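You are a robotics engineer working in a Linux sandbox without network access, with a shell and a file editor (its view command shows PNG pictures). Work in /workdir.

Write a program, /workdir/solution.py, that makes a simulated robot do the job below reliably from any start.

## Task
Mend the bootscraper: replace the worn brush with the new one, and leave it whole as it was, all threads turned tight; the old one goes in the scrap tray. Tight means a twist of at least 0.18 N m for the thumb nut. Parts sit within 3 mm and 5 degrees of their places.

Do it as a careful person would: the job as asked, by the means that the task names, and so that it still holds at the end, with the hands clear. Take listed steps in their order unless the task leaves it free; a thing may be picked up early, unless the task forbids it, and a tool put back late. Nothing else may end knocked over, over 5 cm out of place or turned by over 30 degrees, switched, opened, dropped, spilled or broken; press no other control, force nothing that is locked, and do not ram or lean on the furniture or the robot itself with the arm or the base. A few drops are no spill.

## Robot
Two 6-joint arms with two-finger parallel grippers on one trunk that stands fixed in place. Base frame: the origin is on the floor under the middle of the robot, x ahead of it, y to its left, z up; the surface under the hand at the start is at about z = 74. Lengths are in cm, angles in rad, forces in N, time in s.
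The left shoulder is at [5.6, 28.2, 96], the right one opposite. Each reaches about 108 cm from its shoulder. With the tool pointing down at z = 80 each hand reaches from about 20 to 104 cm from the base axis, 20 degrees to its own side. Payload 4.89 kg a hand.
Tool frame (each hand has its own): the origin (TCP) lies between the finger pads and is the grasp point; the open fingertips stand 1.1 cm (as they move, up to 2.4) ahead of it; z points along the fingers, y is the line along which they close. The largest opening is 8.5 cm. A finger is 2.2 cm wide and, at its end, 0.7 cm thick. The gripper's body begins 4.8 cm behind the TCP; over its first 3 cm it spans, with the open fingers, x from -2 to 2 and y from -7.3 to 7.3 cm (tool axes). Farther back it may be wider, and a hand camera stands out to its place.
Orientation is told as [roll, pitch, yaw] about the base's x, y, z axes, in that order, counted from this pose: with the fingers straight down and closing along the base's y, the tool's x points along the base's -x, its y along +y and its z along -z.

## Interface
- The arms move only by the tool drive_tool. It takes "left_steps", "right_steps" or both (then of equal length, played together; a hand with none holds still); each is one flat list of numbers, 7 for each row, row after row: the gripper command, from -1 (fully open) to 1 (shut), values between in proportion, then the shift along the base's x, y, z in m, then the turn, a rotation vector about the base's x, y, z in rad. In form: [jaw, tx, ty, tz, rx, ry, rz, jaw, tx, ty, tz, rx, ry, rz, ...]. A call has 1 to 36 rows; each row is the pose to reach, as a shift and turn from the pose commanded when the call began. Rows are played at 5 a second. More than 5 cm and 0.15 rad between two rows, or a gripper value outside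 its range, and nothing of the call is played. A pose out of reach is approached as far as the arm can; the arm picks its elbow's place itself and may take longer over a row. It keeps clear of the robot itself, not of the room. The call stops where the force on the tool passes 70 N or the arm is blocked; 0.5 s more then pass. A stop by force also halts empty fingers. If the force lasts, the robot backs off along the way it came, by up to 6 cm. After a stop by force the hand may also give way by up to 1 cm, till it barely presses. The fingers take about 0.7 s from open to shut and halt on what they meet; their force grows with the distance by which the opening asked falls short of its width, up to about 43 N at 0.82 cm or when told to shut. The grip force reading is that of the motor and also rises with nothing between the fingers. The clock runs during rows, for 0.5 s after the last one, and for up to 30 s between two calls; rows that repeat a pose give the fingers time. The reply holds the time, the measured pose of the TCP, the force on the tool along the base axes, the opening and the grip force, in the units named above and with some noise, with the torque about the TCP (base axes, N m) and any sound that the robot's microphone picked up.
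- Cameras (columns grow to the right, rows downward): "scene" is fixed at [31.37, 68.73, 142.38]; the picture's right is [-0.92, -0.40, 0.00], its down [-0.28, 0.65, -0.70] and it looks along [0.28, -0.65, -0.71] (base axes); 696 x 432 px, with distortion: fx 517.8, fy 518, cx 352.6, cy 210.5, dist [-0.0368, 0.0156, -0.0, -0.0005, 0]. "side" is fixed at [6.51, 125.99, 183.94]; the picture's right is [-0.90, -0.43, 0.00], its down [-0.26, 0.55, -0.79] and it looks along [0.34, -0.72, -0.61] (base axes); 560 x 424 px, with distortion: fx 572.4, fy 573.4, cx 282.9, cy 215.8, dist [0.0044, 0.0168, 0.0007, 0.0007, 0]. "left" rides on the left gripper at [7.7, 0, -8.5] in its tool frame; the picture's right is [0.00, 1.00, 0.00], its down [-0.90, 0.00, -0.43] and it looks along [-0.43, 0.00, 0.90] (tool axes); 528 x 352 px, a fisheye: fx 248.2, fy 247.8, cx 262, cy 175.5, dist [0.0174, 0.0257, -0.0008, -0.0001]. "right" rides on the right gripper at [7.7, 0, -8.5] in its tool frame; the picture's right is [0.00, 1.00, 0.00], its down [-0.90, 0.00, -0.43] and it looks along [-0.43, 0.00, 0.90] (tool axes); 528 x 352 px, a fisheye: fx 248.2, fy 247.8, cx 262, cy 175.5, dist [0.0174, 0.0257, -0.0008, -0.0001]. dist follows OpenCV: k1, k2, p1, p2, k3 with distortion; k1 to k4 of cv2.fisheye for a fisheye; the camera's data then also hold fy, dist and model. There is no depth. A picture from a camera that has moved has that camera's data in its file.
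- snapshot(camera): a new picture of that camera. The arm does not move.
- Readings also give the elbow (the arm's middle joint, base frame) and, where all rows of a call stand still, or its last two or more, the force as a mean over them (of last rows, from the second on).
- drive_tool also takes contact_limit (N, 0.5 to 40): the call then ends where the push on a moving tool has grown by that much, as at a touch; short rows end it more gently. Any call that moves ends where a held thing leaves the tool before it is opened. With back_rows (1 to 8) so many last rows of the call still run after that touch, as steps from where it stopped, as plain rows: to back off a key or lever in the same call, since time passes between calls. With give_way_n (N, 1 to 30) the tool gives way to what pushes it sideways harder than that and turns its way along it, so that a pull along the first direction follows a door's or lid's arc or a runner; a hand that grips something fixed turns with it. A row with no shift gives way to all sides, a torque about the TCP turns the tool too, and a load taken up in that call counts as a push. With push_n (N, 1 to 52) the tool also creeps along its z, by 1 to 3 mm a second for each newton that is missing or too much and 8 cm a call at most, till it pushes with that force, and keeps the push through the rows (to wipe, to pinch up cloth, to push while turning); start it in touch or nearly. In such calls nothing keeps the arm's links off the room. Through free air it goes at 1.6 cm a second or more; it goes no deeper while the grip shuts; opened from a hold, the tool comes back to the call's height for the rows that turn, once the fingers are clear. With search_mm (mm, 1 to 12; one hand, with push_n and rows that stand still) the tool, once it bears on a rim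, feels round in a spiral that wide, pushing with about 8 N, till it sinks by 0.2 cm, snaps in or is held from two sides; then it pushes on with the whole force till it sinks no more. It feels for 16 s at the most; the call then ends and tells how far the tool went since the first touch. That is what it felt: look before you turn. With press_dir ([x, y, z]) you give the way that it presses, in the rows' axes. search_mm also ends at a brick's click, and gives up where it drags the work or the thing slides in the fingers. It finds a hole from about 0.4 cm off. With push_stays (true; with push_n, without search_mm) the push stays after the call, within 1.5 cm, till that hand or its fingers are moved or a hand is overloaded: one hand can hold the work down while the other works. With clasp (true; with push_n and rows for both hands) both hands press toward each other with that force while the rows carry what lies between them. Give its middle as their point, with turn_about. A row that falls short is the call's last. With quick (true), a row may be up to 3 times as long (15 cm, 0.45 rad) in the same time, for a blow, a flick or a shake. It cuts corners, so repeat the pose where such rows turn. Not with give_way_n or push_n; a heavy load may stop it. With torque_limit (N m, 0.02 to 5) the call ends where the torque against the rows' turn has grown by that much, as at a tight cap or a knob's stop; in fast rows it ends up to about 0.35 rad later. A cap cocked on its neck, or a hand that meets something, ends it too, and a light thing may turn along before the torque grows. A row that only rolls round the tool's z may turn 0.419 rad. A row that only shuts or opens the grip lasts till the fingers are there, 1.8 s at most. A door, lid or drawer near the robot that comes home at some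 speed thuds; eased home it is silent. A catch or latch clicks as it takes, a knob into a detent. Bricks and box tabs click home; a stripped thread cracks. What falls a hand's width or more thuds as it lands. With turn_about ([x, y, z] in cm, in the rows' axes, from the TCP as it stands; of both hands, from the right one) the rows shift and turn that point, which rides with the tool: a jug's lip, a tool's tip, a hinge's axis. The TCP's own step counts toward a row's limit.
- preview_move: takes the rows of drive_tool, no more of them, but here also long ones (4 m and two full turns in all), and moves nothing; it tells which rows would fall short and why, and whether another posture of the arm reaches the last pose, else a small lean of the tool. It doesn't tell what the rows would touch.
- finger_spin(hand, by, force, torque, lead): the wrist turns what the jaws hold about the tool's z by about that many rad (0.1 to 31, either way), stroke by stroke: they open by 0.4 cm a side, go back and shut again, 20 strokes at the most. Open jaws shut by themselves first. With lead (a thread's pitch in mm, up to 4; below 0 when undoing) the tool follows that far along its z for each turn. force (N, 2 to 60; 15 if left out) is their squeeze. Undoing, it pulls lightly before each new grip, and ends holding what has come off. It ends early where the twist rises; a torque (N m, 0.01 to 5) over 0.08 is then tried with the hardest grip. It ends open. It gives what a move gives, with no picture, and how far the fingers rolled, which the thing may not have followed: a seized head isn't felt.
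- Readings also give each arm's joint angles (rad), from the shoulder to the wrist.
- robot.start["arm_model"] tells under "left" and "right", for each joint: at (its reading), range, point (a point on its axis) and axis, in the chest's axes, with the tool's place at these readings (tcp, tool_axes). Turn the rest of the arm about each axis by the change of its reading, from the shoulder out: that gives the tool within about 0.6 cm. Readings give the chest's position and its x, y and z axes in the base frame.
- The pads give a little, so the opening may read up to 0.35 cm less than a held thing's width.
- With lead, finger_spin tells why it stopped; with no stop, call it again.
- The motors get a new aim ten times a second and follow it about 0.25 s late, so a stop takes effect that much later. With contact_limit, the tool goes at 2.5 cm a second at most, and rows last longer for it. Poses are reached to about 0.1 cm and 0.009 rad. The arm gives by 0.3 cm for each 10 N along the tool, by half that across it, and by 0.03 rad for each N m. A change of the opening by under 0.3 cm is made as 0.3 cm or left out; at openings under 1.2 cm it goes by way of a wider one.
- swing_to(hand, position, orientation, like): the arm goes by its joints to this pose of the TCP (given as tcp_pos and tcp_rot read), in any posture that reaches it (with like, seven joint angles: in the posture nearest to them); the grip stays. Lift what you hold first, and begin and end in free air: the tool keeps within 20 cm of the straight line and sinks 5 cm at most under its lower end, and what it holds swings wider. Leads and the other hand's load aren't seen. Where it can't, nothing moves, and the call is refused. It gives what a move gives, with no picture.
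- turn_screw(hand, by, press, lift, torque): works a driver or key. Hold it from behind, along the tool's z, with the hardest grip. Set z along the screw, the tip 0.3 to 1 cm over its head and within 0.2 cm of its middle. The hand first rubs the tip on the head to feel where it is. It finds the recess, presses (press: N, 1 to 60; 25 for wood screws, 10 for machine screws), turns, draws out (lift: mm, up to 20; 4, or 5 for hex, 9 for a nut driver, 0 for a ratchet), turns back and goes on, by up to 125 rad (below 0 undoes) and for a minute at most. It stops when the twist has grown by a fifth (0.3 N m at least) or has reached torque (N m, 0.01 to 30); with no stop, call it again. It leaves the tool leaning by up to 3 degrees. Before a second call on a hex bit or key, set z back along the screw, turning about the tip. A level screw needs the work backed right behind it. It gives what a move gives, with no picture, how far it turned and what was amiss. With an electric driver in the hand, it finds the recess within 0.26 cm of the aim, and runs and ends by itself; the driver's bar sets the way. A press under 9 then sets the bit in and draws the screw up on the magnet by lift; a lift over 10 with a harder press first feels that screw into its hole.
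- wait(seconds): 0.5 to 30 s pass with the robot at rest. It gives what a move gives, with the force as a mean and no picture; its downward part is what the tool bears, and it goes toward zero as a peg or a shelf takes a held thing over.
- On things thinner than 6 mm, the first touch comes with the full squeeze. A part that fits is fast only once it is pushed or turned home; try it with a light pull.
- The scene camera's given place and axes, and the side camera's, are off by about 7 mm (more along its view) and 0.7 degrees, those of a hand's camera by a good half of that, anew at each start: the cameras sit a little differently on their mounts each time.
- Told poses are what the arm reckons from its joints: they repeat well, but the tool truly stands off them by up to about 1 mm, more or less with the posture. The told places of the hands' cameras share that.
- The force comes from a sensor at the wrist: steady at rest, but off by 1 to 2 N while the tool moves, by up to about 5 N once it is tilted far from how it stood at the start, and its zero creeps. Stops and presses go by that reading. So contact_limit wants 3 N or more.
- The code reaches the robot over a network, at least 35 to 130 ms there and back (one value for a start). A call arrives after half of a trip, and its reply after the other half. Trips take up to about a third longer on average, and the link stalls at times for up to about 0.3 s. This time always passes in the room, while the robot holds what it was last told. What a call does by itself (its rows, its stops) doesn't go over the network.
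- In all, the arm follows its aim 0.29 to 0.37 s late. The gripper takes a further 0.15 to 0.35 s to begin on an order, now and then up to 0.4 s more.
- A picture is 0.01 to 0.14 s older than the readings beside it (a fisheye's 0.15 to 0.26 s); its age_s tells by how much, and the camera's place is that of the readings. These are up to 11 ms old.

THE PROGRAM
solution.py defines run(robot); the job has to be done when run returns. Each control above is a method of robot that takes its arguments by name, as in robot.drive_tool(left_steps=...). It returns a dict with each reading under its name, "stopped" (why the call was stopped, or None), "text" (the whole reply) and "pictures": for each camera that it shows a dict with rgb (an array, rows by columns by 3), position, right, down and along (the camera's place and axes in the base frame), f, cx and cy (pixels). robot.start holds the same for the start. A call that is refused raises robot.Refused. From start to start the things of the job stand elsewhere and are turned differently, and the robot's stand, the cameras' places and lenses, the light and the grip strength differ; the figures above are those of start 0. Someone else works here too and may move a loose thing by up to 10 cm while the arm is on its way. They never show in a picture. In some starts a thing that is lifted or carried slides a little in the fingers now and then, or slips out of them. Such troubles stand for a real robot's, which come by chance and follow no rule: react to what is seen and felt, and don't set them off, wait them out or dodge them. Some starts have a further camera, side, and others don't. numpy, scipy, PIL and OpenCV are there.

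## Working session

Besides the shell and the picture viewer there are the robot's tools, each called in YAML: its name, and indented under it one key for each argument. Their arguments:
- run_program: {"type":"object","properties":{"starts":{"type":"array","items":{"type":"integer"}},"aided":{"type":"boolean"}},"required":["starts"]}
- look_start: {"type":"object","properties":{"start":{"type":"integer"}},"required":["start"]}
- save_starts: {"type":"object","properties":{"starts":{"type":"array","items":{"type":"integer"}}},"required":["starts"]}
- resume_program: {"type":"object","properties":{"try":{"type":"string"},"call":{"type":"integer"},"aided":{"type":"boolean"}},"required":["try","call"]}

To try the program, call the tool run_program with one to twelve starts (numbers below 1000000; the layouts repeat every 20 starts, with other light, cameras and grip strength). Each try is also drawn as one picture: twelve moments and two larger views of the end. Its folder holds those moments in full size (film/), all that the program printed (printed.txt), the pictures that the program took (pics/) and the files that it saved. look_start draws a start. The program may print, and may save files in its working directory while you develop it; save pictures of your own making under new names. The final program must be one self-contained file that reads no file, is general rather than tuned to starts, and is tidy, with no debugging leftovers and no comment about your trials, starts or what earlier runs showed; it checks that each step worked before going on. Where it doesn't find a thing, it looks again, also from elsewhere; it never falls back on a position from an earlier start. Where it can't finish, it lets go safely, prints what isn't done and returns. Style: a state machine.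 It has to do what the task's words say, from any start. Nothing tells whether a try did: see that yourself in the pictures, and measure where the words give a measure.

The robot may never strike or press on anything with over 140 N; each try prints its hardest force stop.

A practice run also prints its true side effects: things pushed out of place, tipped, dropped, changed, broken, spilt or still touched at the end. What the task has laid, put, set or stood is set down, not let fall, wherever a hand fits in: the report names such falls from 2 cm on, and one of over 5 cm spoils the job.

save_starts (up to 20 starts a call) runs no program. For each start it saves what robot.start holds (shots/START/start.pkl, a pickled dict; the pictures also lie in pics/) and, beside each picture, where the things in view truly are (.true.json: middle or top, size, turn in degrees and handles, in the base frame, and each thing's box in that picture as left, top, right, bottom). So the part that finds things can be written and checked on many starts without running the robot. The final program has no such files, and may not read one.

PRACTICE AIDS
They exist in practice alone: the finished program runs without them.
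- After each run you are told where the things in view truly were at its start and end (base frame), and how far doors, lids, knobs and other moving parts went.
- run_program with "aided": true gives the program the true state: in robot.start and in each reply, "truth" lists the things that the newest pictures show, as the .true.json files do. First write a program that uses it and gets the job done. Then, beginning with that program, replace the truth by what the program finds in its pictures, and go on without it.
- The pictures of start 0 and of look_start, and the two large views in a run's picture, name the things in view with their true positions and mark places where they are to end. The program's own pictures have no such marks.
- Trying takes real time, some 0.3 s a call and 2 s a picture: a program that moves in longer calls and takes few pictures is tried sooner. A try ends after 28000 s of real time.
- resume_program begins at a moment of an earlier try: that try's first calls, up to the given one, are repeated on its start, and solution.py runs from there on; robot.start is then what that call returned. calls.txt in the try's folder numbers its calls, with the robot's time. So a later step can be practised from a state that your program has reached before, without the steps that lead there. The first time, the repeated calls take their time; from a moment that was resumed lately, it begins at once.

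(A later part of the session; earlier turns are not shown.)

View /workdir/v/sc0.png

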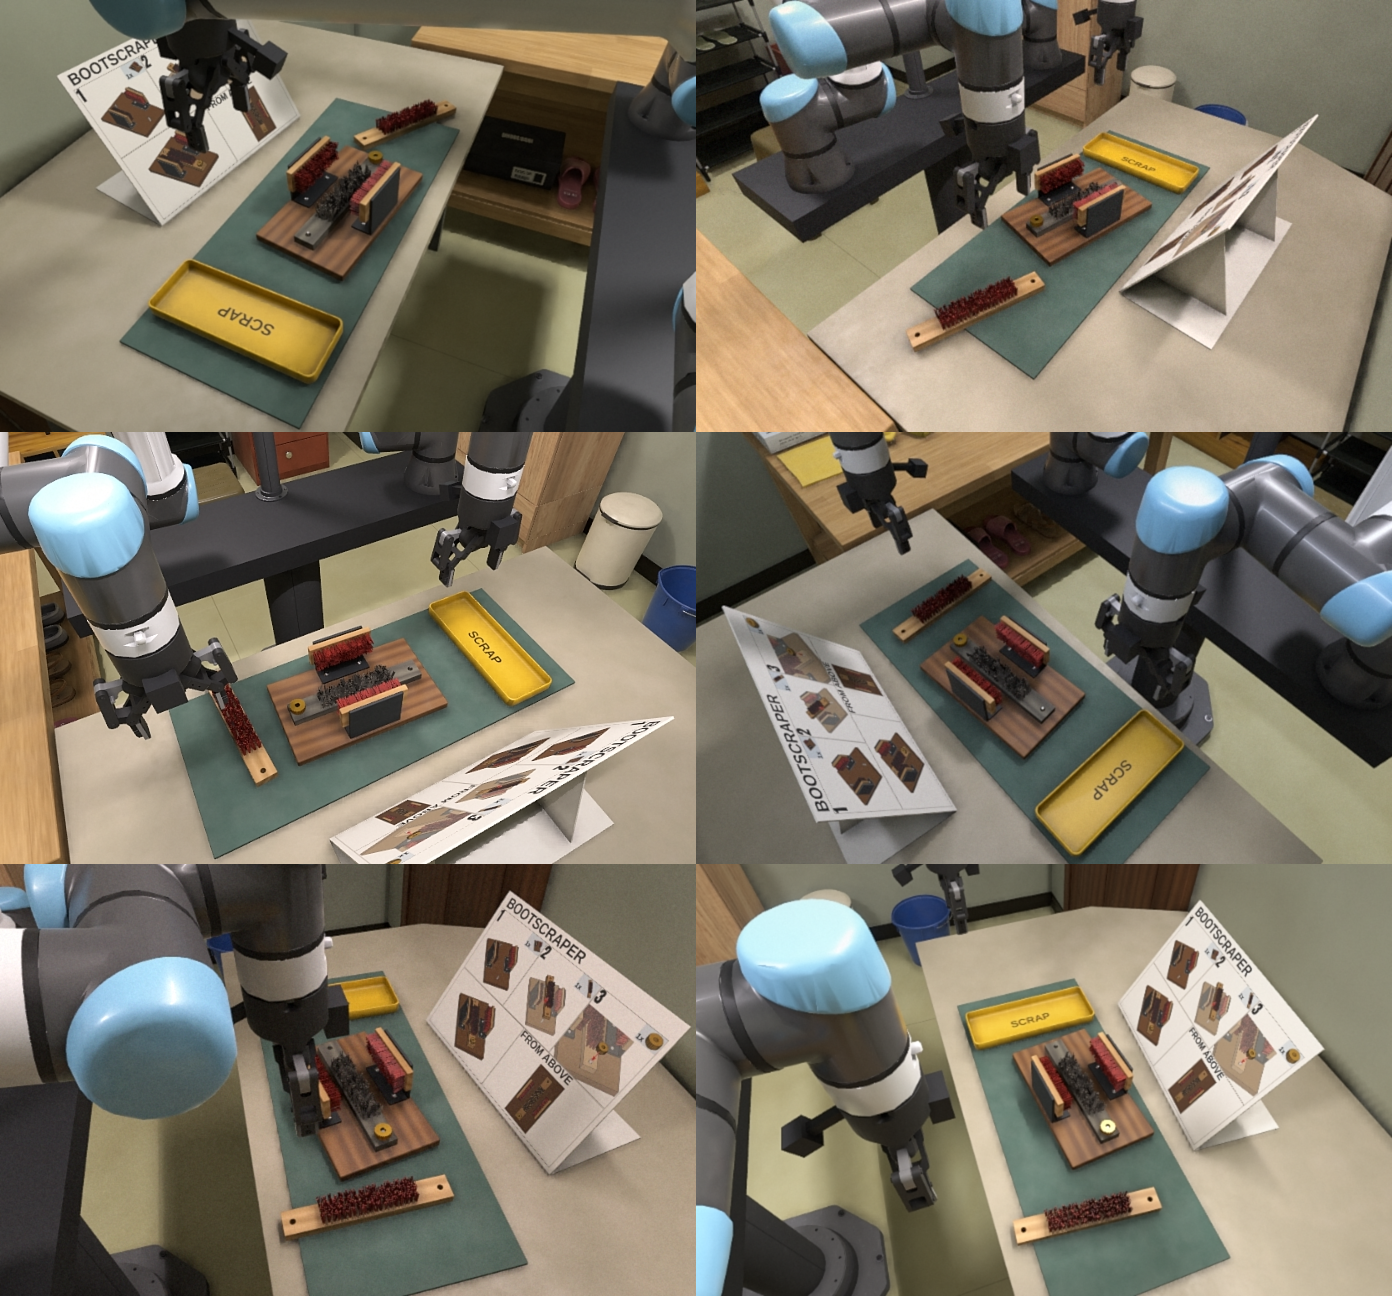

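View /workdir/v/sc6.png

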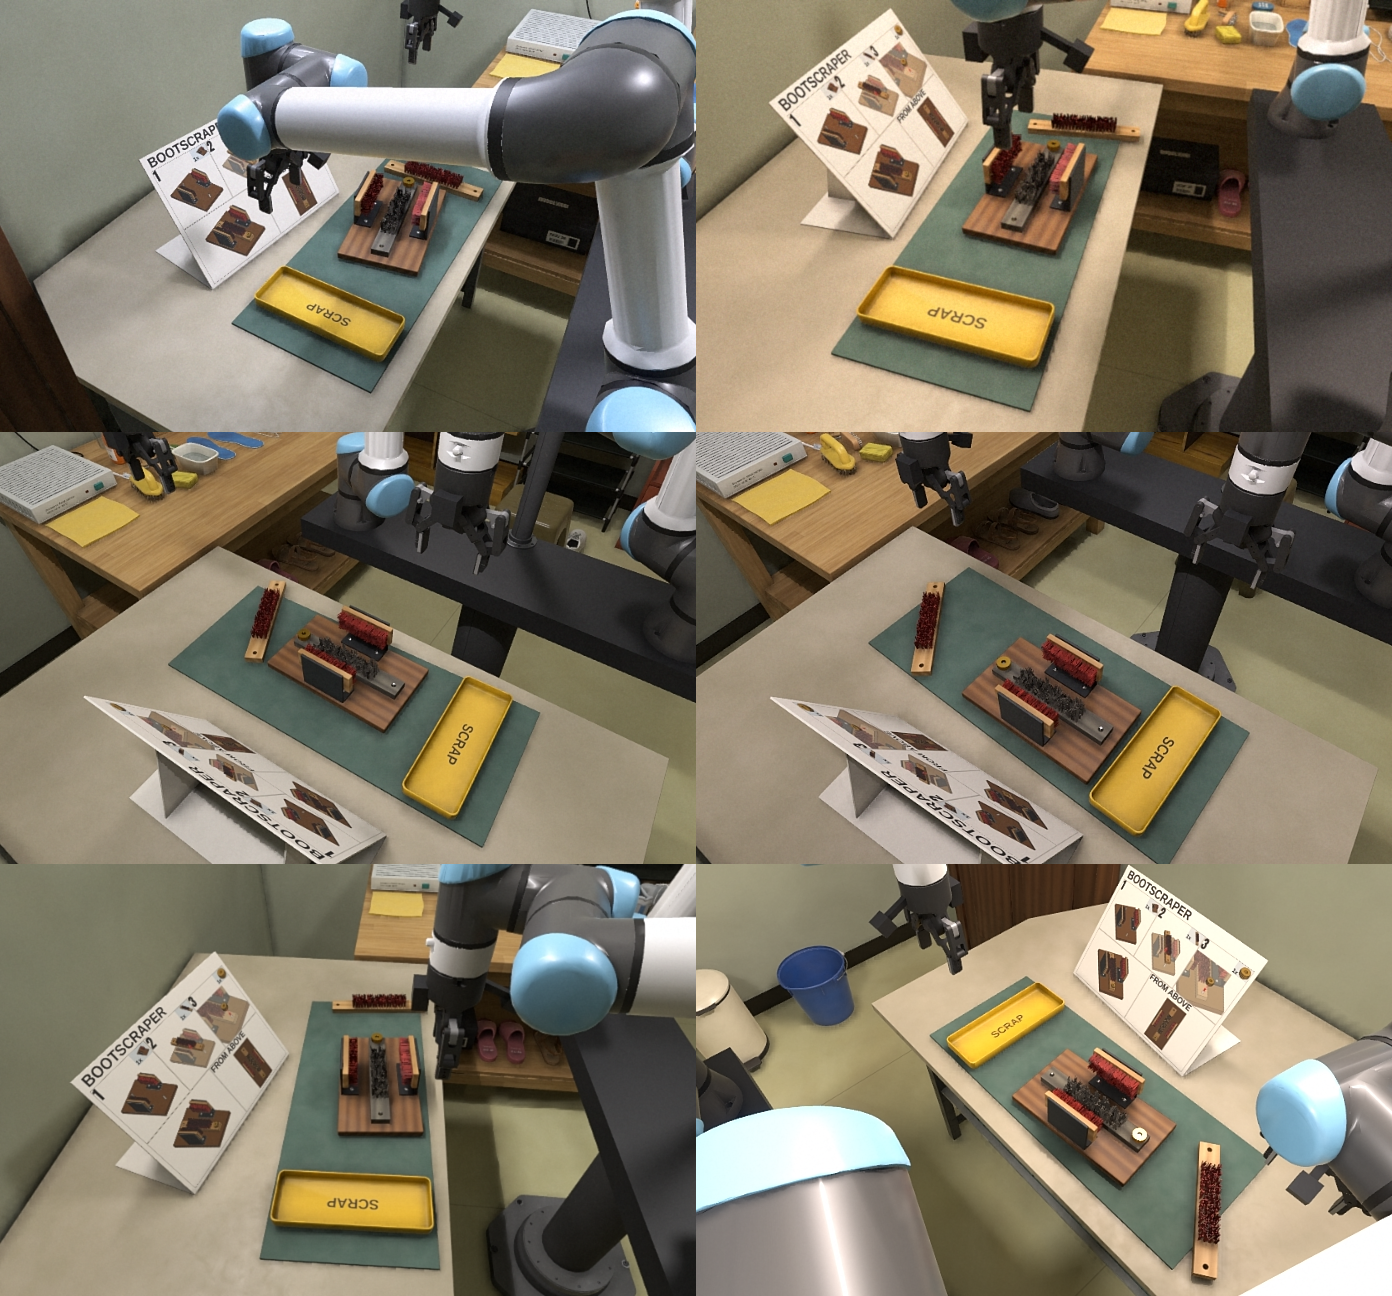

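View /workdir/v/sc12.png

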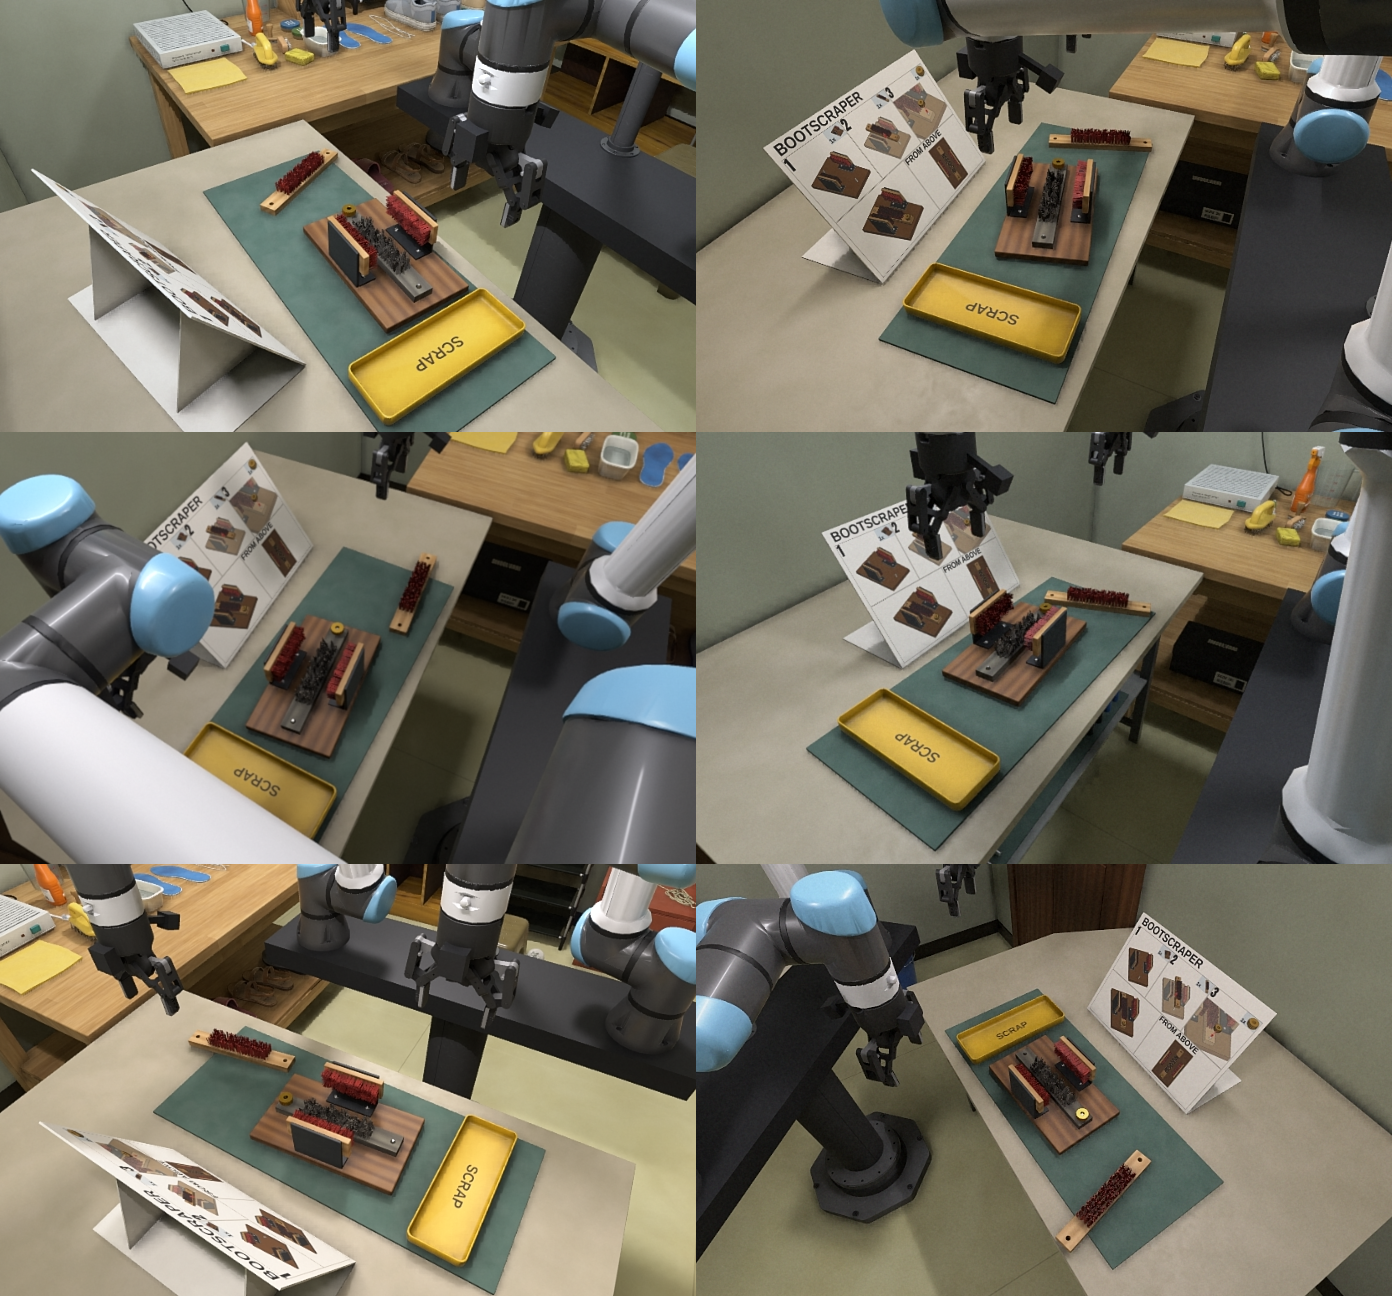

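```bash
cd /workdir; mkdir -p dev; cat > dev/base.py <<'EOF'
import numpy as np, cv2, pickle, time
from scipy.spatial.transform import Rotation as Rot
R0 = np.diag([-1.0, 1.0, -1.0])
def rot_of(rpy): return Rot.from_euler('xyz', rpy).as_matrix() @ R0
def rpy_of(R): return Rot.from_matrix(R @ R0.T).as_euler('xyz')
def down(yaw, pitch=0.0): return Rot.from_euler('z', yaw).as_matrix() @ Rot.from_euler('y', pitch).as_matrix() @ R0
class Dev:
    def __init__(s, robot):
        s.r = robot; s.last = robot.start; s.jaw = {'left': -1, 'right': -1}; s.log=[]
        s.cmd = {h: s.pose(h) for h in ('left','right')}
    def pose(s, h): return np.array(s.last[h+'_tcp_pos'], float), rot_of(s.last[h+'_tcp_rot'])
    def note(s, rep, tag=''):
        s.last = rep
        d = {k: v for k, v in rep.items()}
        d['tag']=tag
        s.log.append(d)
        return rep
    def move(s, h, p=None, R=None, jaw=None, step=4.0, astep=0.14, hold=0, show=True, **kw):
        p0, Ra = s.cmd[h]
        p = p0 if p is None else np.array(p, float); R = Ra if R is None else R
        if jaw is not None: s.jaw[h] = jaw
        d = p - p0; w = Rot.from_matrix(R @ Ra.T).as_rotvec()
        n = max(1, int(np.ceil(max(np.linalg.norm(d)/step, np.linalg.norm(w)/astep))))
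        rows = []
        for i in list(range(1, n+1)) + [n]*hold: rows += [s.jaw[h], *(d*i/n/100), *(w*i/n)]
        rep = s.note(s.r.drive_tool(**{h+'_steps': [float(x) for x in rows]}, **kw))
        s.cmd[h] = (p, R) if not rep['stopped'] else s.pose(h)
        if show: s.show(h, 'move %s' % np.round(p,2))
        return rep
    def show(s, h, tag):
        r = s.last
        print(tag, '| t', r['clock'], 'pos', r[h+'_tcp_pos'], 'rot', r[h+'_tcp_rot'], 'F', r[h+'_force'], 'M', r[h+'_moment'], 'w', r[h+'_gripper_width'], 'g', r[h+'_finger_force'], 'stop', r['stopped'], list(r.get('pictures',{})))
    def snap(s, c, tag=''):
        rep = s.note(s.r.snapshot(camera=c), tag)
        return rep['pictures'][c]
    def save(s): pickle.dump(s.log, open('log.pkl','wb'))
def truth(rep):
    return {t['name']: t for t in rep['truth'] if 'centre' in t}
EOF
cat > dev/e1.py <<'EOF'
def run(robot):
    D = Dev(robot)
    print(robot.start['truth'])
    T = truth(robot.start)
    print([m for m in dir(robot) if not m.startswith('_')])
    nut = np.array(T['thumb nut']['centre']); fr = np.array(T['scraper frame']['centre']); yaw = np.radians(T['scraper frame']['yaw'])
    u = np.array([np.cos(yaw), np.sin(yaw), 0]); Z = np.array([0,0,1.])
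    try:
        r = D.move('left', [55, 45, 106]); print(r['text'])
        r = D.move('right', [nut[0], nut[1], 100], down(yaw+np.pi/2)); print(r['text'])
        D.snap('right')
        D.move('right', nut + Z*8); D.snap('right')
        D.move('right', nut + Z*4); D.snap('right')
        D.move('right', nut + Z*14, down(yaw+np.pi)); D.snap('right')
        D.move('right', nut + Z*5); D.snap('right')
        D.move('right', nut + Z*14)
        D.move('right', [fr[0], fr[1], 92]); D.snap('right')
        D.move('right', fr - 11.5*u + Z*12); D.snap('right')
        D.move('right', fr - 11.5*u + Z*12, down(yaw+np.pi/2)); 
        D.move('right', fr - 11.5*u + Z*3); D.snap('right')
        D.move('right', fr - 11.5*u + Z*20)
        D.move('right', [70, 0, 100], down(0, -0.5)); D.snap('right')
        D.move('right', [70, -10, 100], down(0, -0.5)); D.snap('right')
        nb = np.array(T['new brush']['centre']); y2 = np.radians(T['new brush']['yaw'])
        D.move('right', [nb[0], nb[1], 100], down(y2+np.pi)); D.snap('right')
        D.move('right', [nb[0], nb[1], 86]); D.snap('right')
        u2 = np.array([np.cos(y2), np.sin(y2), 0])
        D.move('right', nb + 9*u2 + Z*5); D.snap('right')
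        r=D.snap('scene'); print(D.last['text'])
    finally:
        D.save()
EOF
cat dev/base.py dev/e1.py > solution.py
```

```text
(no output)
```

run_program:
  starts: [0]
  aided: true

```text
start 0: the program ran to its end; ended at 35 s after 31 calls; force stops 0; side effects: none; picture: runs/002_start0/film.png
truly, at the start (base frame, cm): scraper frame middle [60.2, 5.3, 79.8], turned -98.0 degrees; new brush middle [58.1, -24.5, 76.6], turned -123.0 degrees; thumb nut middle [58.6, -6.1, 79.0], turned -98.0 degrees; worn brush middle [60.2, 5.3, 78.6], turned -98.0 degrees; scrap tray top [64.2, 34.0, 75.0], turned -2.0 degrees; scrap tray middle [64.2, 34.0, 75.9], turned -2.0 degrees; scraper kit board middle [63.4, 8.0, 74.3], turned -92.0 degrees
truly, at the end (base frame, cm): scraper frame middle [60.2, 5.3, 79.8], turned -98.0 degrees; new brush middle [58.1, -24.5, 76.6], turned -123.0 degrees; thumb nut middle [58.6, -6.1, 79.0], turned -98.0 degrees; worn brush middle [60.2, 5.3, 78.6], turned -98.0 degrees; scrap tray top [64.2, 34.0, 75.0], turned -2.0 degrees; scrap tray middle [64.2, 34.0, 75.9], turned -2.0 degrees; scraper kit board middle [63.4, 8.0, 74.3], turned -92.0 degrees
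527]
right_elbow: [19.52, -35.82, 135.79]
right joints allow a turn about the tool's z of: [2.443, -3.491]
chest position: [-0.0, 0.0, 96.01]
chest axes: [[1.0, 0.0, 0.0], [0.0, 1.0, 0.0], [0.0, 0.0, 1.0]]
move [58.6 -6.1 87. ] | t 7.2 pos [58.56, -6.08, 86.99] rot [-0.003, -0.002, -0.141] F [-0.1, -0.1, 0.5] M [0.01, -0.01, 0.01] w 8.51 g 0.1 stop None []
move [58.6 -6.1 83. ] | t 8.3 pos [58.54, -6.06, 83.0] rot [-0.003, 0.0, -0.141] F [-0.5, -0.5, 0.0] M [0.08, -0.06, 0.02] w 8.51 g 0.2 stop None []
move [58.6 -6.1 93. ] | t 11.6 pos [58.56, -6.12, 92.96] rot [0.002, -0.002, 1.433] F [-0.6, 0.1, -0.6] M [-0.01, -0.08, 0.0] w 8.51 g 0.0 stop None []
move [58.6 -6.1 84. ] | t 13.1 pos [58.56, -6.09, 83.98] rot [0.002, -0.002, 1.431] F [-0.4, 0.4, 0.7] M [-0.05, -0.04, 0.0] w 8.51 g 0.2 stop None []
move [58.6 -6.1 93. ] | t 14.6 pos [58.5, -6.1, 93.01] rot [0.0, -0.002, 1.431] F [-0.2, 0.6, -0.5] M [-0.06, -0.03, -0.01] w 8.51 g 0.1 stop None []
move [60.2  5.3 92. ] | t 16.1 pos [60.19, 5.34, 91.96] rot [0.0, 0.0, 1.431] F [-0.4, -0.3, 0.1] M [0.05, -0.04, 0.02] w 8.51 g 0.2 stop None []
move [61.8  16.69 91.8 ] | t 17.6 pos [61.73, 16.66, 91.78] rot [0.0, 0.002, 1.431] F [0.2, -0.4, -0.2] M [0.05, 0.02, 0.0] w 8.51 g 0.1 stop None []
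move [61.8  16.69 91.8 ] | t 20.9 pos [61.81, 16.7, 91.78] rot [-0.002, -0.002, -0.145] F [-0.3, 0.1, 0.3] M [0.0, -0.03, 0.0] w 8.51 g 0.0 stop None []
move [61.8  16.69 82.8 ] | t 22.2 pos [61.81, 16.68, 82.78] rot [-0.002, -0.002, -0.143] F [-0.4, 0.0, 0.7] M [0.01, -0.05, 0.02] w 8.51 g 0.1 stop None []
move [61.8  16.69 99.8 ] | t 24.1 pos [61.79, 16.68, 99.78] rot [-0.002, -0.002, -0.143] F [-0.4, 0.0, -0.5] M [0.01, -0.04, -0.01] w 8.51 g 0.1 stop None []
move [ 70.   0. 100.] | t 26.7 pos [70.0, 0.06, 99.98] rot [-0.002, -0.496, 0.002] F [-0.4, 2.1, -2.3] M [-0.27, -0.21, -0.2] w 8.51 g 0.0 stop None []
move [ 70. -10. 100.] | t 28.2 pos [70.02, -9.95, 100.01] rot [0.002, -0.497, 0.0] F [-0.8, 2.6, -1.8] M [-0.35, -0.22, -0.24] w 8.51 g 0.1 stop None []
move [ 58.1 -24.5 100. ] | t 30.7 pos [58.0, -24.4, 99.99] rot [-0.002, -0.002, 0.998] F [-0.5, 0.1, -0.2] M [-0.01, -0.06, 0.0] w 8.51 g 0.0 stop None []
move [ 58.1 -24.5  86. ] | t 33.3 pos [58.05, -24.45, 86.02] rot [-0.002, 0.0, 0.995] F [-0.3, -0.2, 0.0] M [0.04, -0.04, 0.01] w 8.51 g 0.0 stop None []
move [ 53.2  -32.05  81.6 ] | t 34.8 pos [53.13, -32.06, 81.58] rot [0.0, -0.004, 0.995] F [-0.3, 0.4, 0.0] M [-0.04, -0.02, 0.0] w 8.51 g 0.1 stop None []
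taken
```

```bash
cd /workdir; ls -R runs/002_start0 | head -80; head -c 5000 runs/002_start0/printed.txt; cat runs/002_start0/calls.txt | head -10
```

```text
runs/002_start0:
calls.txt
film
film.png
log.pkl
pics
printed.txt
solution.py

runs/002_start0/film:
00_0s.png
01_7s.png
02_7s.png
03_13s.png
04_21s.png
05_21s.png
06_27s.png
07_27s.png
08_33s.png
09_35s.png
10_35s.png
11_35s.png

runs/002_start0/pics:
000_left.json
000_left.png
000_right.json
000_right.png
000_scene.json
000_scene.png
000_side.json
000_side.png
003_right.json
003_right.png
006_right.json
006_right.png
008_right.json
008_right.png
010_right.json
010_right.png
013_right.json
013_right.png
016_right.json
016_right.png
018_right.json
018_right.png
022_right.json
022_right.png
026_right.json
026_right.png
028_right.json
028_right.png
030_right.json
030_right.png
033_right.json
033_right.png
035_right.json
035_right.png
036_scene.json
036_scene.png
[{'name': 'scraper frame', 'centre': [60.2, 5.3, 79.8], 'size': [30.0, 18.0, 10.5], 'yaw': -98.0, 'tilt': 0, 'foot_top_z': [74.6, 85.1]}, {'name': 'new brush', 'centre': [58.1, -24.5, 76.6], 'size': [26.0, 4.0, 4.0], 'yaw': -123.0, 'tilt': 0, 'foot_top_z': [74.6, 78.6]}, {'name': 'thumb nut', 'centre': [58.6, -6.1, 79.0], 'size': [2.7, 2.7, 1.6], 'yaw': -98.0, 'tilt': 0, 'foot_top_z': [78.2, 79.8]}, {'name': 'worn brush', 'centre': [60.2, 5.3, 78.6], 'size': [26.0, 4.0, 4.0], 'yaw': -98.0, 'tilt': 0, 'foot_top_z': [76.6, 80.6]}, {'name': 'scrap tray', 'top': [64.2, 34.0, 75.0], 'size': [28.4, 9.9], 'yaw': -2.0}, {'name': 'scrap tray', 'centre': [64.2, 34.0, 75.9], 'size': [29.0, 10.5, 2.6], 'yaw': -2.0, 'tilt': 0, 'foot_top_z': [74.6, 77.2]}, {'name': 'scraper kit board', 'centre': [63.4, 8.0, 74.3], 'size': [74.0, 31.0, 0.6], 'yaw': -92.0, 'tilt': 0, 'foot_top_z':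 [74.0, 74.6]}]
['Refused', 'start']
move [ 55.  45. 106.] | t 2.1 pos [54.94, 44.96, 105.98] rot [-0.002, -0.002, 0.0] F [0.8, -1.2, 0.4] M [0.18, 0.11, 0.0] w 8.51 g 0.0 stop None []
clock: 2.1
left_tcp_pos: [54.94, 44.96, 105.98]
left_tcp_rot: [-0.002, -0.002, 0.0]
left_force: [0.8, -1.2, 0.4]
left_moment: [0.18, 0.11, 0.0]
left_gripper_width: 8.51
left_finger_force: 0.0
left_joint angles: [-0.339, -0.028, 0.0, 1.812, 1.785, 1.569, -0.339]
left_elbow: [5.1, 41.02, 138.5]
right_tcp_pos: [61.2, -24.78, 103.37]
right_tcp_rot: [0.0, 0.0, 0.0]
right_force: [-0.8, -0.2, 0.0]
right_moment: [0.04, -0.12, 0.0]
right_gripper_width: 8.51
right_finger_force: 0.0
right_joint angles: [0.068, 0.199, 0.0, 1.634, 1.831, 1.571, 0.068]
right_elbow: [14.3, -40.7, 137.71]
left joints allow a turn about the tool's z of: [2.618, -3.316]
chest position: [-0.01, 0.0, 96.01]
chest axes: [[1.0, 0.0001, 0.0001], [-0.0001, 1.0, 0.0], [-0.0001, 0.0, 1.0]]
move [ 58.6  -6.1 100. ] | t 4.7 pos [58.61, -6.16, 99.97] rot [-0.002, -0.002, -0.141] F [-0.5, -0.4, 0.1] M [0.05, -0.07, 0.0] w 8.51 g 0.1 stop None []
clock: 4.7
left_tcp_pos: [54.97, 44.94, 105.97]
left_tcp_rot: [0.0, 0.0, 0.0]
left_force: [0.3, -0.9, 0.3]
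left_moment: [0.14, 0.03, -0.01]
left_gripper_width: 8.51
left_finger_force: 0.0
left_joint angles: [-0.337, -0.026, 0.0, 1.81, 1.784, 1.571, -0.337]
left_elbow: [5.18, 40.99, 138.51]
right_tcp_pos: [58.61, -6.16, 99.97]
right_tcp_rot: [-0.002, -0.002, -0.141]
right_force: [-0.5, -0.4, 0.1]
right_moment: [0.05, -0.07, 0.0]
right_gripper_width: 8.51
right_finger_force: 0.1
right_joint angles: [0.387, 0.356, 0.0, 1.517, 1.873, 1.573, 0.527]
right_elbow: [19.52, -35.82, 135.79]
right joints allow a turn about the tool's z of: [2.443, -3.491]
chest position: [-0.0, 0.0, 96.01]
chest axes: [[1.0, 0.0, 0.0], [0.0, 1.0, 0.0], [0.0, 0.0, 1.0]]
move [58.6 -6.1 87. ] | t 7.2 pos [58.56, -6.08, 86.99] rot [-0.003, -0.002, -0.141] F [-0.1, -0.1, 0.5] M [0.01, -0.01, 0.01] w 8.51 g 0.1 stop None []
move [58.6 -6.1 83. ] | t 8.3 pos [58.54, -6.06, 83.0] rot [-0.003, 0.0, -0.141] F [-0.5, -0.5, 0.0] M [0.08, -0.06, 0.02] w 8.51 g 0.2 stop None []
move [58.6 -6.1 93. ] | t 11.6 pos [58.56, -6.12, 92.96] rot [0.002, -0.002, 1.433] F [-0.6, 0.1, -0.6] M [-0.01, -0.08, 0.0] w 8.51 g 0.0 stop None []
move [58.6 -6.1 84. ] | t 13.1 pos [58.56, -6.09, 83.98] rot [0.002, -0.002, 1.431] F [-0.4, 0.4, 0.7] M [-0.05, -0.04, 0.0] w 8.51 g 0.2 stop None []
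move [58.6 -6.1 93. ] | t 14.6 pos [58.5, -6.1, 93.01] rot [0.0, -0.002, 1.431] F [-0.2, 0.6, -0.5] M [-0.06, -0.03, -0.01] w 8.51 g 0.1 stop None []
move [60.2  5.3 92. ] | t 16.1 pos [60.19, 5.34, 91.96] rot [0.0, 0.0, 1.431] F [-0.4, -0.3, 0.1] M [0.05, -0.04, 0.02] w 8.51 g 0.2 stop None []
move [61.8  16.69 91.8 ] | t 17.6 pos [61.73, 16.66, 91.78] rot [0.0, 0.002, 1.431] F [0.2, -0.4, -0.2] M [0.05, 0.02, 0.0] w 8.51 g 0.1 stop None []
move [61.8  16.69 91.8 ] | t 20.9 pos [61.81, 16.7, 91.78] rot [-0.002, -0.002, -0.145] F [-0.3, 0.1, 0.3] M [0.0, -0.03, 0.0] w 8.51 g 0.0 stop None []
move [61.8  16.69 82.8 ] | t 22.2 pos [61.81, 16.68, 82.78] rot [-0.002, -0.002, -0.143] F [-0.4, 0.0, 0.7] M [0.01, -0.05, 0.02] w 8.51 g 0.1 stop None []
move [61.8  16.69 99.8 ] | t 24.1 pos [61.79, 16.68, 99.78] rot [-0.002, -0.002, -0.143] F [-0.4, 0.0, -0.5] M [0.01, -0.04, -0.01] w 8.51 g 0.1 stop None []
move [ 70.   0. 100.] | t 26.7 pos [70.0, 0.06, 99.98] rot [-0.002, -0.496, 0.002] F [-0.4, 2.1, -2.3] M [-0.27, -0.21, -0.2] w 8.51 g 0.0 stop None []
move [ 70. -10. 100.] | t 28.2 pos [70.02, -9.95, 100.01] rot [0.002, -0.497, 0.0] F [-0.8, 2.6, -1.8] M [-0.35, -0.22, -0.24] w 8.51 g 0.1 stop None []
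move [ 58.1 -24.5 100. ] | t 30.7 pos [58.0, -24.4, 99.99] rot [-0.002, -0.002, 0.998] F [-0.5, 0.1, -0.2] M [-0.01, -0.06, 0.0] w 8.51 g 0.0 stop None []
move [ 58.1 -24.5  86. ] | t 33.3 pos [58.05, -24.45, 86.02] rot [-0.002, 0.0, 0.995] F [-0.3, -0.2, 0.0] M [0.04, -0.04, 0.01] w 8.51 g 0.0 stop None []
move [ 53.2  -32.05  81.6 ] | t 34.8 pos [53.13, -32.06, 81.58] rot [0.0, -0.004, 0.995] F [-0.3, 0.4, 0.0] M [-0.04, -0.02, 0.0] w 8.51 g 0.11 2.1 s drive_tool
2 4.7 s drive_tool
3 4.8 s snapshot
4 7.2 s drive_tool
5 7.3 s snapshot
6 8.3 s drive_tool
7 8.4 s snapshot
8 11.6 s drive_tool
9 11.7 s snapshot
10 13.1 s drive_tool
```

```bash
cd /workdir; cat > dev/mont.py <<'EOF'
import sys, cv2, numpy as np
def mont(files, out, cols=2, scale=1.5):
    ims=[]
    for f in files:
        i=cv2.imread(f) if isinstance(f,str) else f
        i=cv2.resize(i,None,fx=scale,fy=scale,interpolation=cv2.INTER_CUBIC)
        if isinstance(f,str): cv2.putText(i,'/'.join(f.split('/')[-3:]).replace('/pics',''),(4,14),0,0.45,(255,255,0),1)
        ims.append(i)
    H=max(i.shape[0] for i in ims); W=max(i.shape[1] for i in ims)
    rows=(len(ims)+cols-1)//cols
    o=np.zeros((rows*H,cols*W,3),np.uint8)
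    for k,i in enumerate(ims): o[k//cols*H:k//cols*H+i.shape[0],k%cols*W:k%cols*W+i.shape[1]]=i
    cv2.imwrite(out,o)
if __name__=='__main__': mont(sys.argv[4:],sys.argv[1],int(sys.argv[2]),float(sys.argv[3]))
EOF
p=runs/002_start0/pics; python3 dev/mont.py v/a.png 2 1.5 $p/003_right.png $p/006_right.png $p/008_right.png $p/010_right.png $p/013_right.png $p/016_right.png;  python3 dev/mont.py v/b.png 2 1.5 $p/018_right.png $p/022_right.png $p/026_right.png $p/030_right.png $p/033_right.png $p/035_right.png
```

```text
(no output)
```

View /workdir/v/a.png

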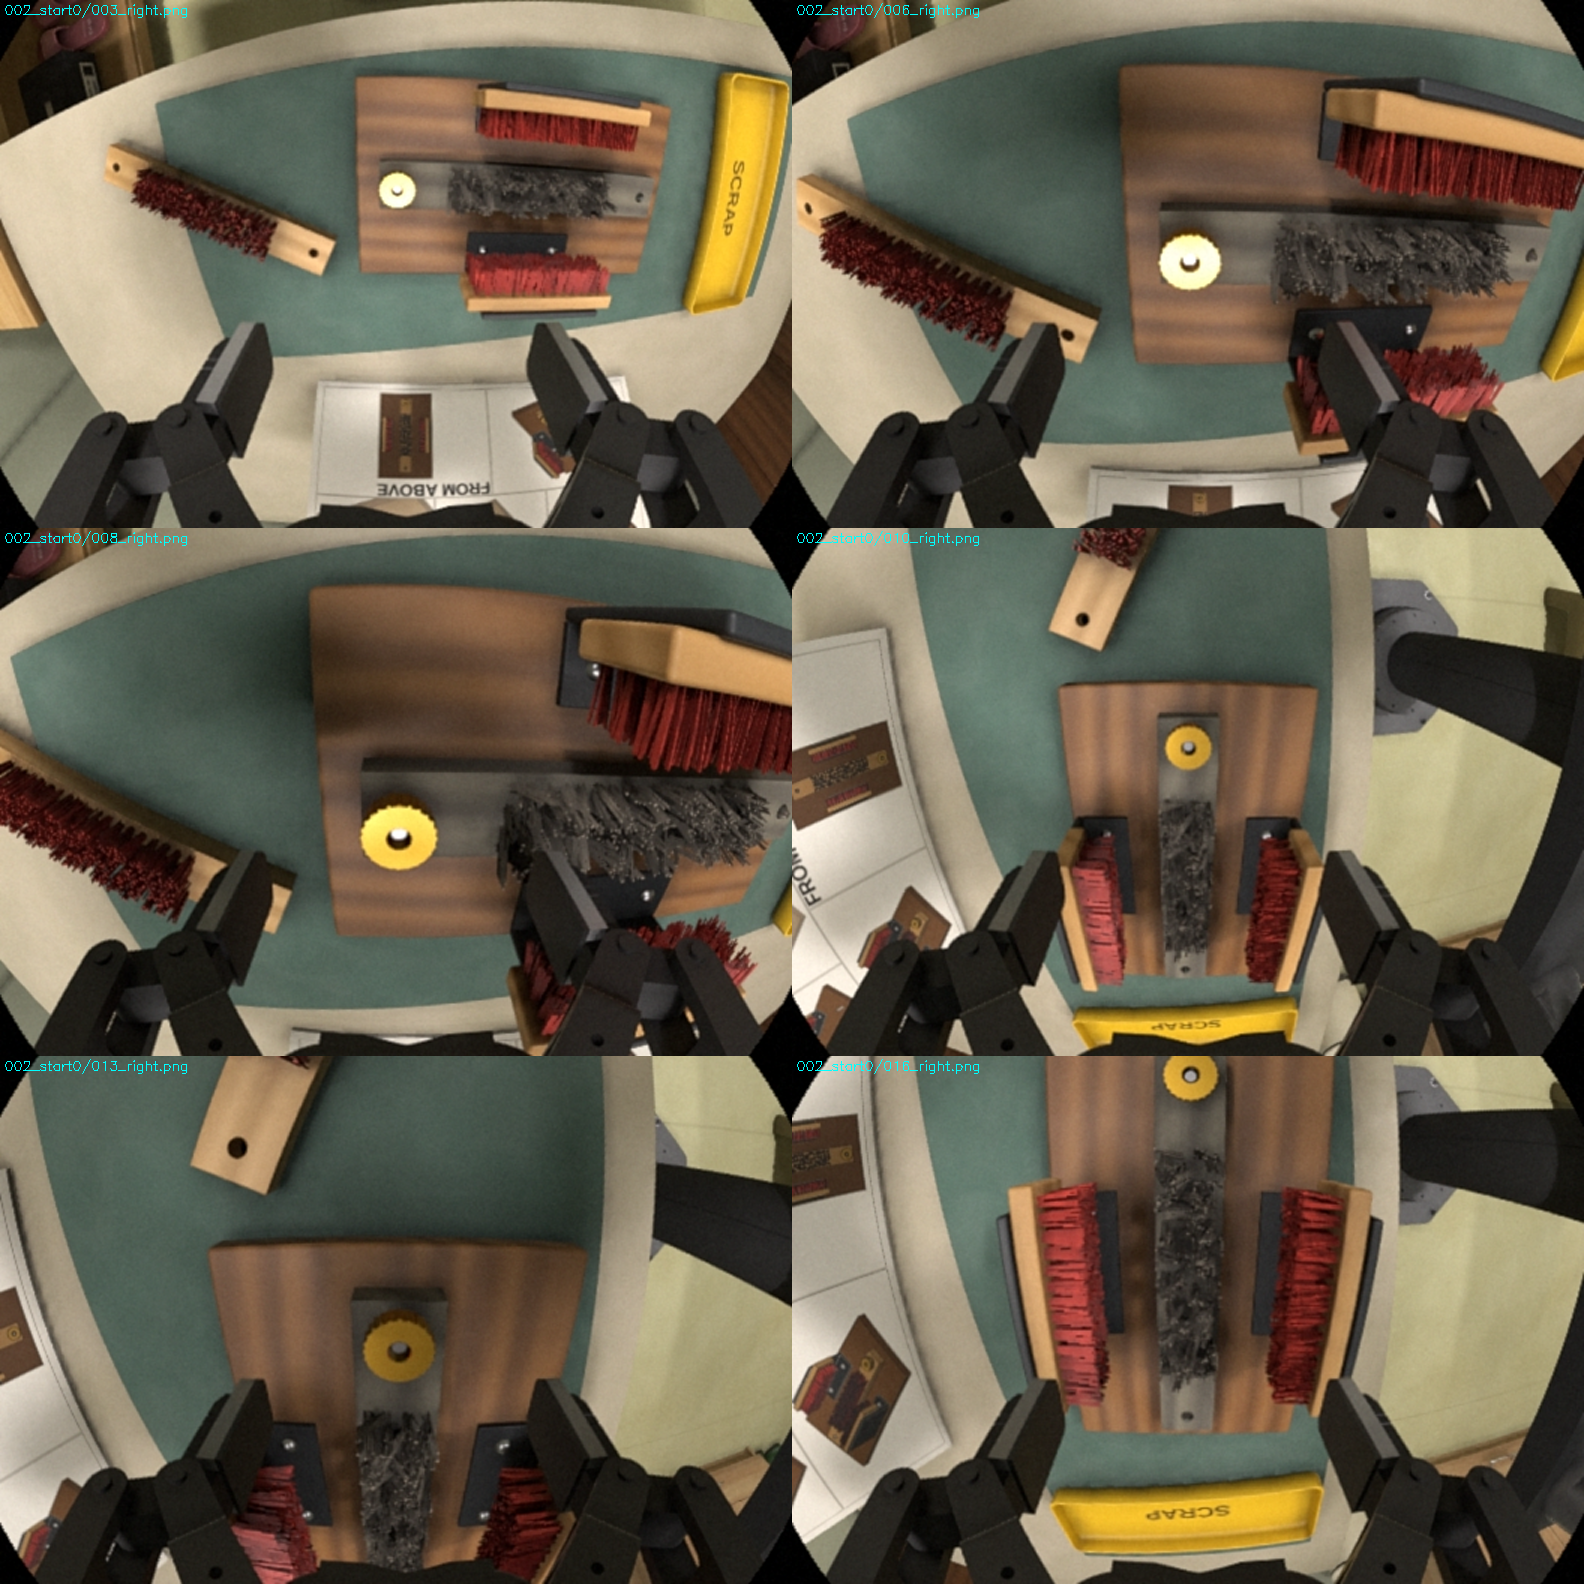

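View /workdir/v/b.png

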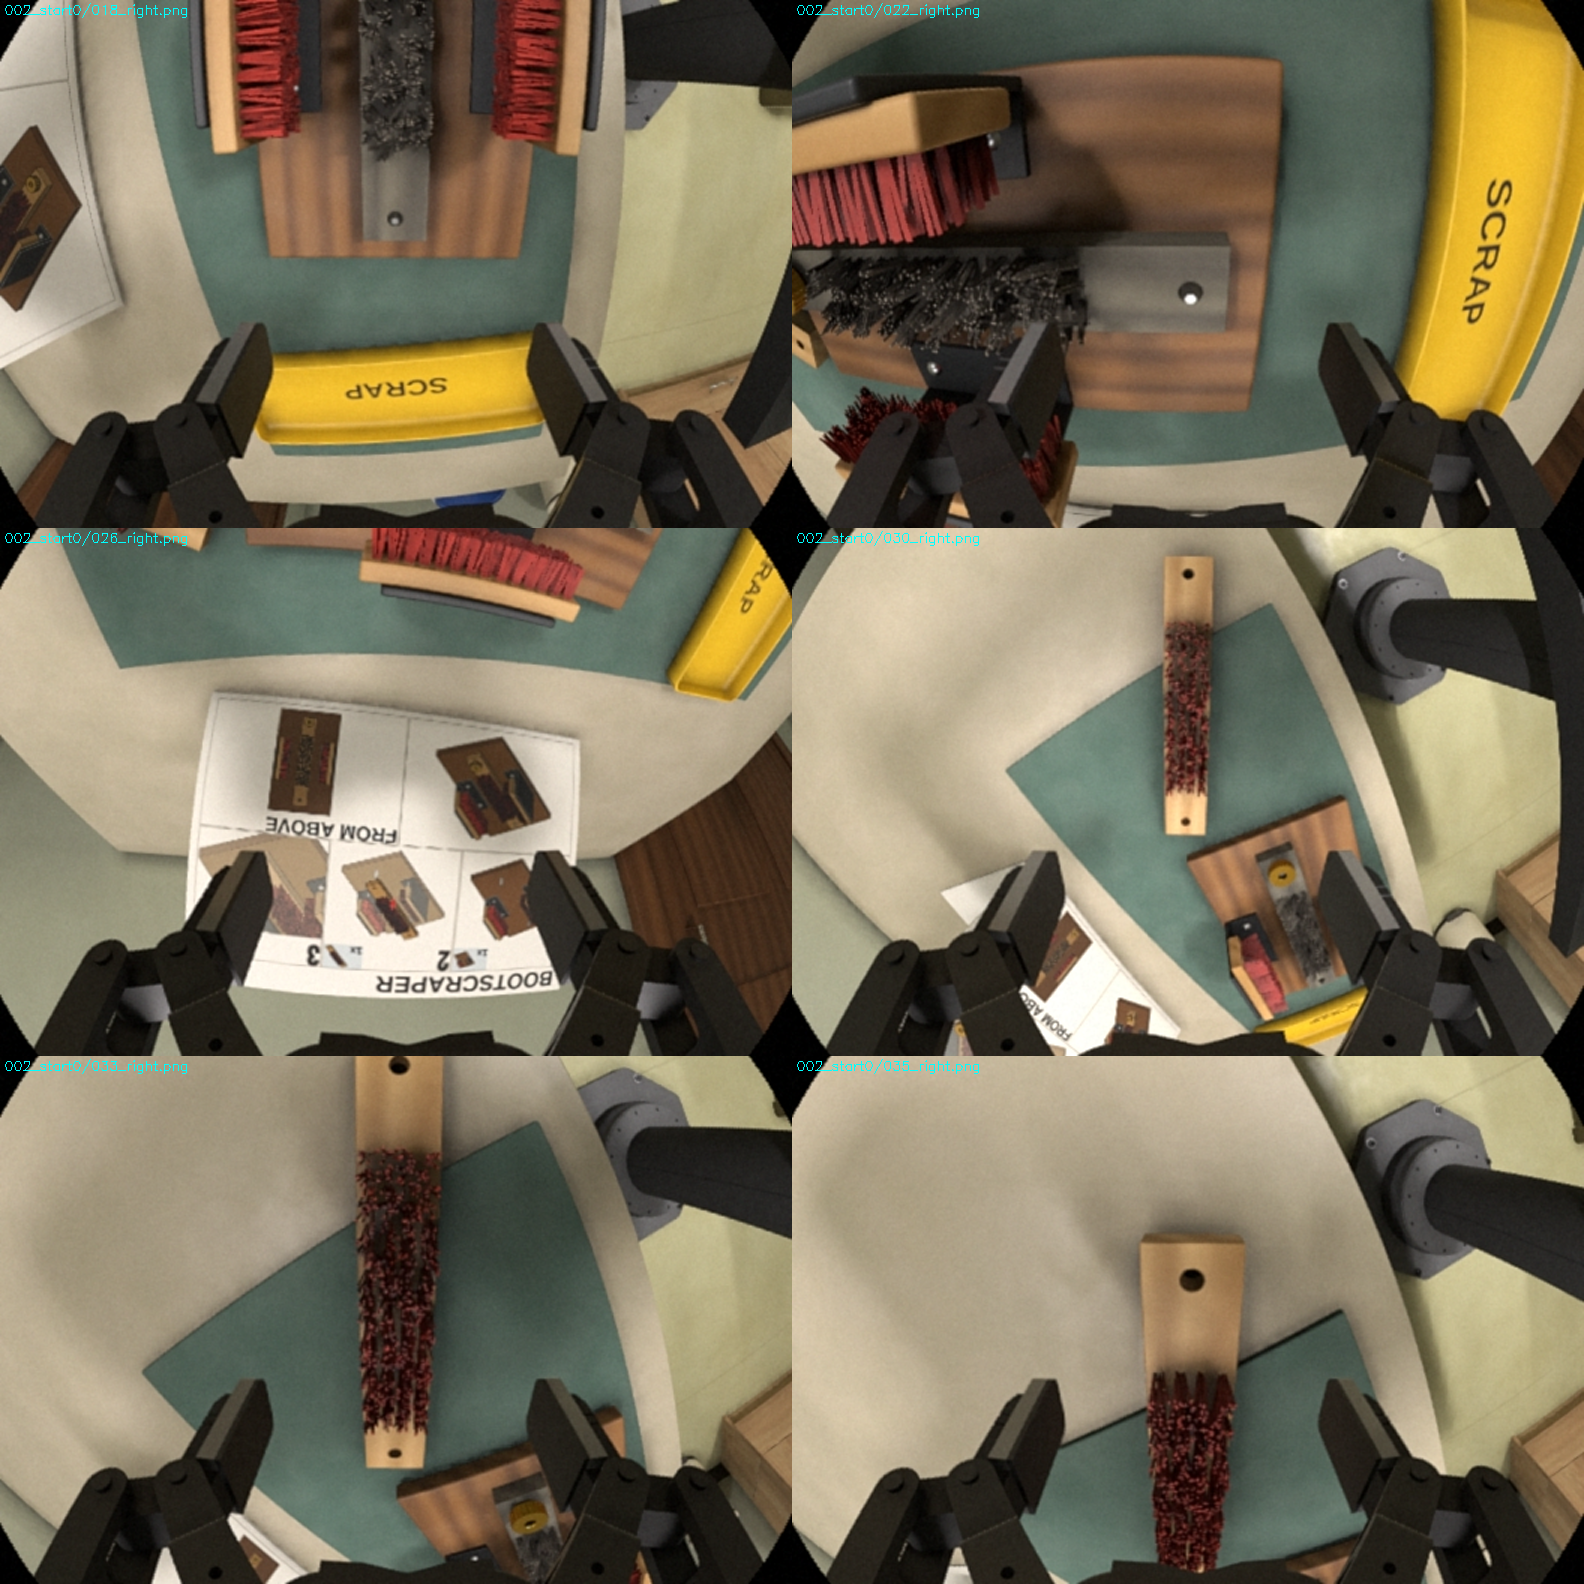

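```bash
cd /workdir; cat > dev/cam.py <<'EOF'
import numpy as np, cv2, json, pickle
def load(f):
    d=json.load(open(f[:-4]+'.json')); d['rgb']=cv2.imread(f)[:,:,::-1].copy(); return d
def project(pic,P):
    P=np.asarray(P,float)
    R=np.array([pic['right'],pic['down'],pic['along']],float)
    q=(P-np.array(pic['position']))@R.T
    k=pic['dist']
    if pic['model']=='fisheye':
        r=np.hypot(q[...,0],q[...,1])+1e-9; th=np.arctan2(r,q[...,2]); t2=th*th
        s=th*(1+t2*(k[0]+t2*(k[1]+t2*(k[2]+t2*k[3]))))/r
        x,y=q[...,0]*s,q[...,1]*s
    else:
        x,y=q[...,0]/q[...,2],q[...,1]/q[...,2]; r2=x*x+y*y; s=1+r2*(k[0]+r2*(k[1]+r2*k[4]))
        x,y=x*s+2*k[2]*x*y+k[3]*(r2+2*x*x), y*s+k[2]*(r2+2*y*y)+2*k[3]*x*y
    return np.stack([pic['f']*x+pic['cx'],pic['fy']*y+pic['cy']],-1)
def ortho(pic,c,yaw,z,hx,hy,res):
    a=np.arange(-hx,hx+1e-6,res); b=np.arange(hy,-hy-1e-6,-res)
    A,B=np.meshgrid(a,b); u=np.array([np.cos(yaw),np.sin(yaw)]); v=np.array([-u[1],u[0]])
    P=np.stack([c[0]+A*u[0]+B*v[0],c[1]+A*u[1]+B*v[1],np.full_like(A,z)],-1)
    m=project(pic,P).astype(np.float32)
    return cv2.remap(pic['rgb'],m[...,0],m[...,1],cv2.INTER_CUBIC)
EOF
cat > dev/t1.py <<'EOF'
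import sys; sys.path.insert(0,'dev')
from cam import *; from mont import mont
ims=[]
for n,z in (('016',78.2),('016',85.1),('010',76.6),('003',85.1)):
    p=load(f'runs/002_start0/pics/{n}_right.png')
    o=ortho(p,(60.2,5.3),np.radians(-98),z,16,10,0.04)[:,:,::-1].copy()
    for k in range(-16,17,2): cv2.line(o,(int((k+16)/.04),0),(int((k+16)/.04),500),(255,255,255) if k==0 else (120,120,0),1)
    for k in range(-10,11,2): cv2.line(o,(0,int((k+10)/.04)),(800,int((k+10)/.04)),(255,255,255) if k==0 else (120,120,0),1)
    ims.append(o)
mont(ims,'v/a.png',2,1)
EOF
python3 dev/t1.py
cat > dev/e2.py <<'EOF'
def run(robot):
    D = Dev(robot)
    T = truth(robot.start)
    nut = np.array(T['thumb nut']['centre']); fr = np.array(T['scraper frame']['centre']); yaw = np.radians(T['scraper frame']['yaw'])
    u = np.array([np.cos(yaw), np.sin(yaw), 0]); Z = np.array([0,0,1.])
    try:
        D.move('left', [55, 45, 106])
        spot = np.array([72, -20, 79.])
        D.move('right', spot+Z*10)
        for j in (-1, -0.4, 0.0, 0.3, 1):
            D.move('right', spot, jaw=j, hold=4)
            r = D.move('right', spot-Z*4.5, contact_limit=4, step=0.2)
            r = D.note(robot.wait(seconds=0.5)); D.show('right','wait')
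            D.move('right', spot)
        D.move('right', spot+Z*12, jaw=-0.1)
        D.move('right', nut + Z*12, down(yaw+np.pi/2)); D.snap('right')
        D.move('right', [nut[0], nut[1], 80.85], step=2); D.snap('right')
        for k in range(5):
            r = D.note(robot.finger_spin(hand='right', by=-12.56, lead=-1.0, force=20, torque=1.0)); print(r['text'])
            D.snap('right'); print(truth(D.last).get('thumb nut'))
            if r['right_gripper_width']<2.75: break
    finally:
        D.save()
EOF
cat dev/base.py dev/e2.py > solution.py
```

```text
(no output)
```

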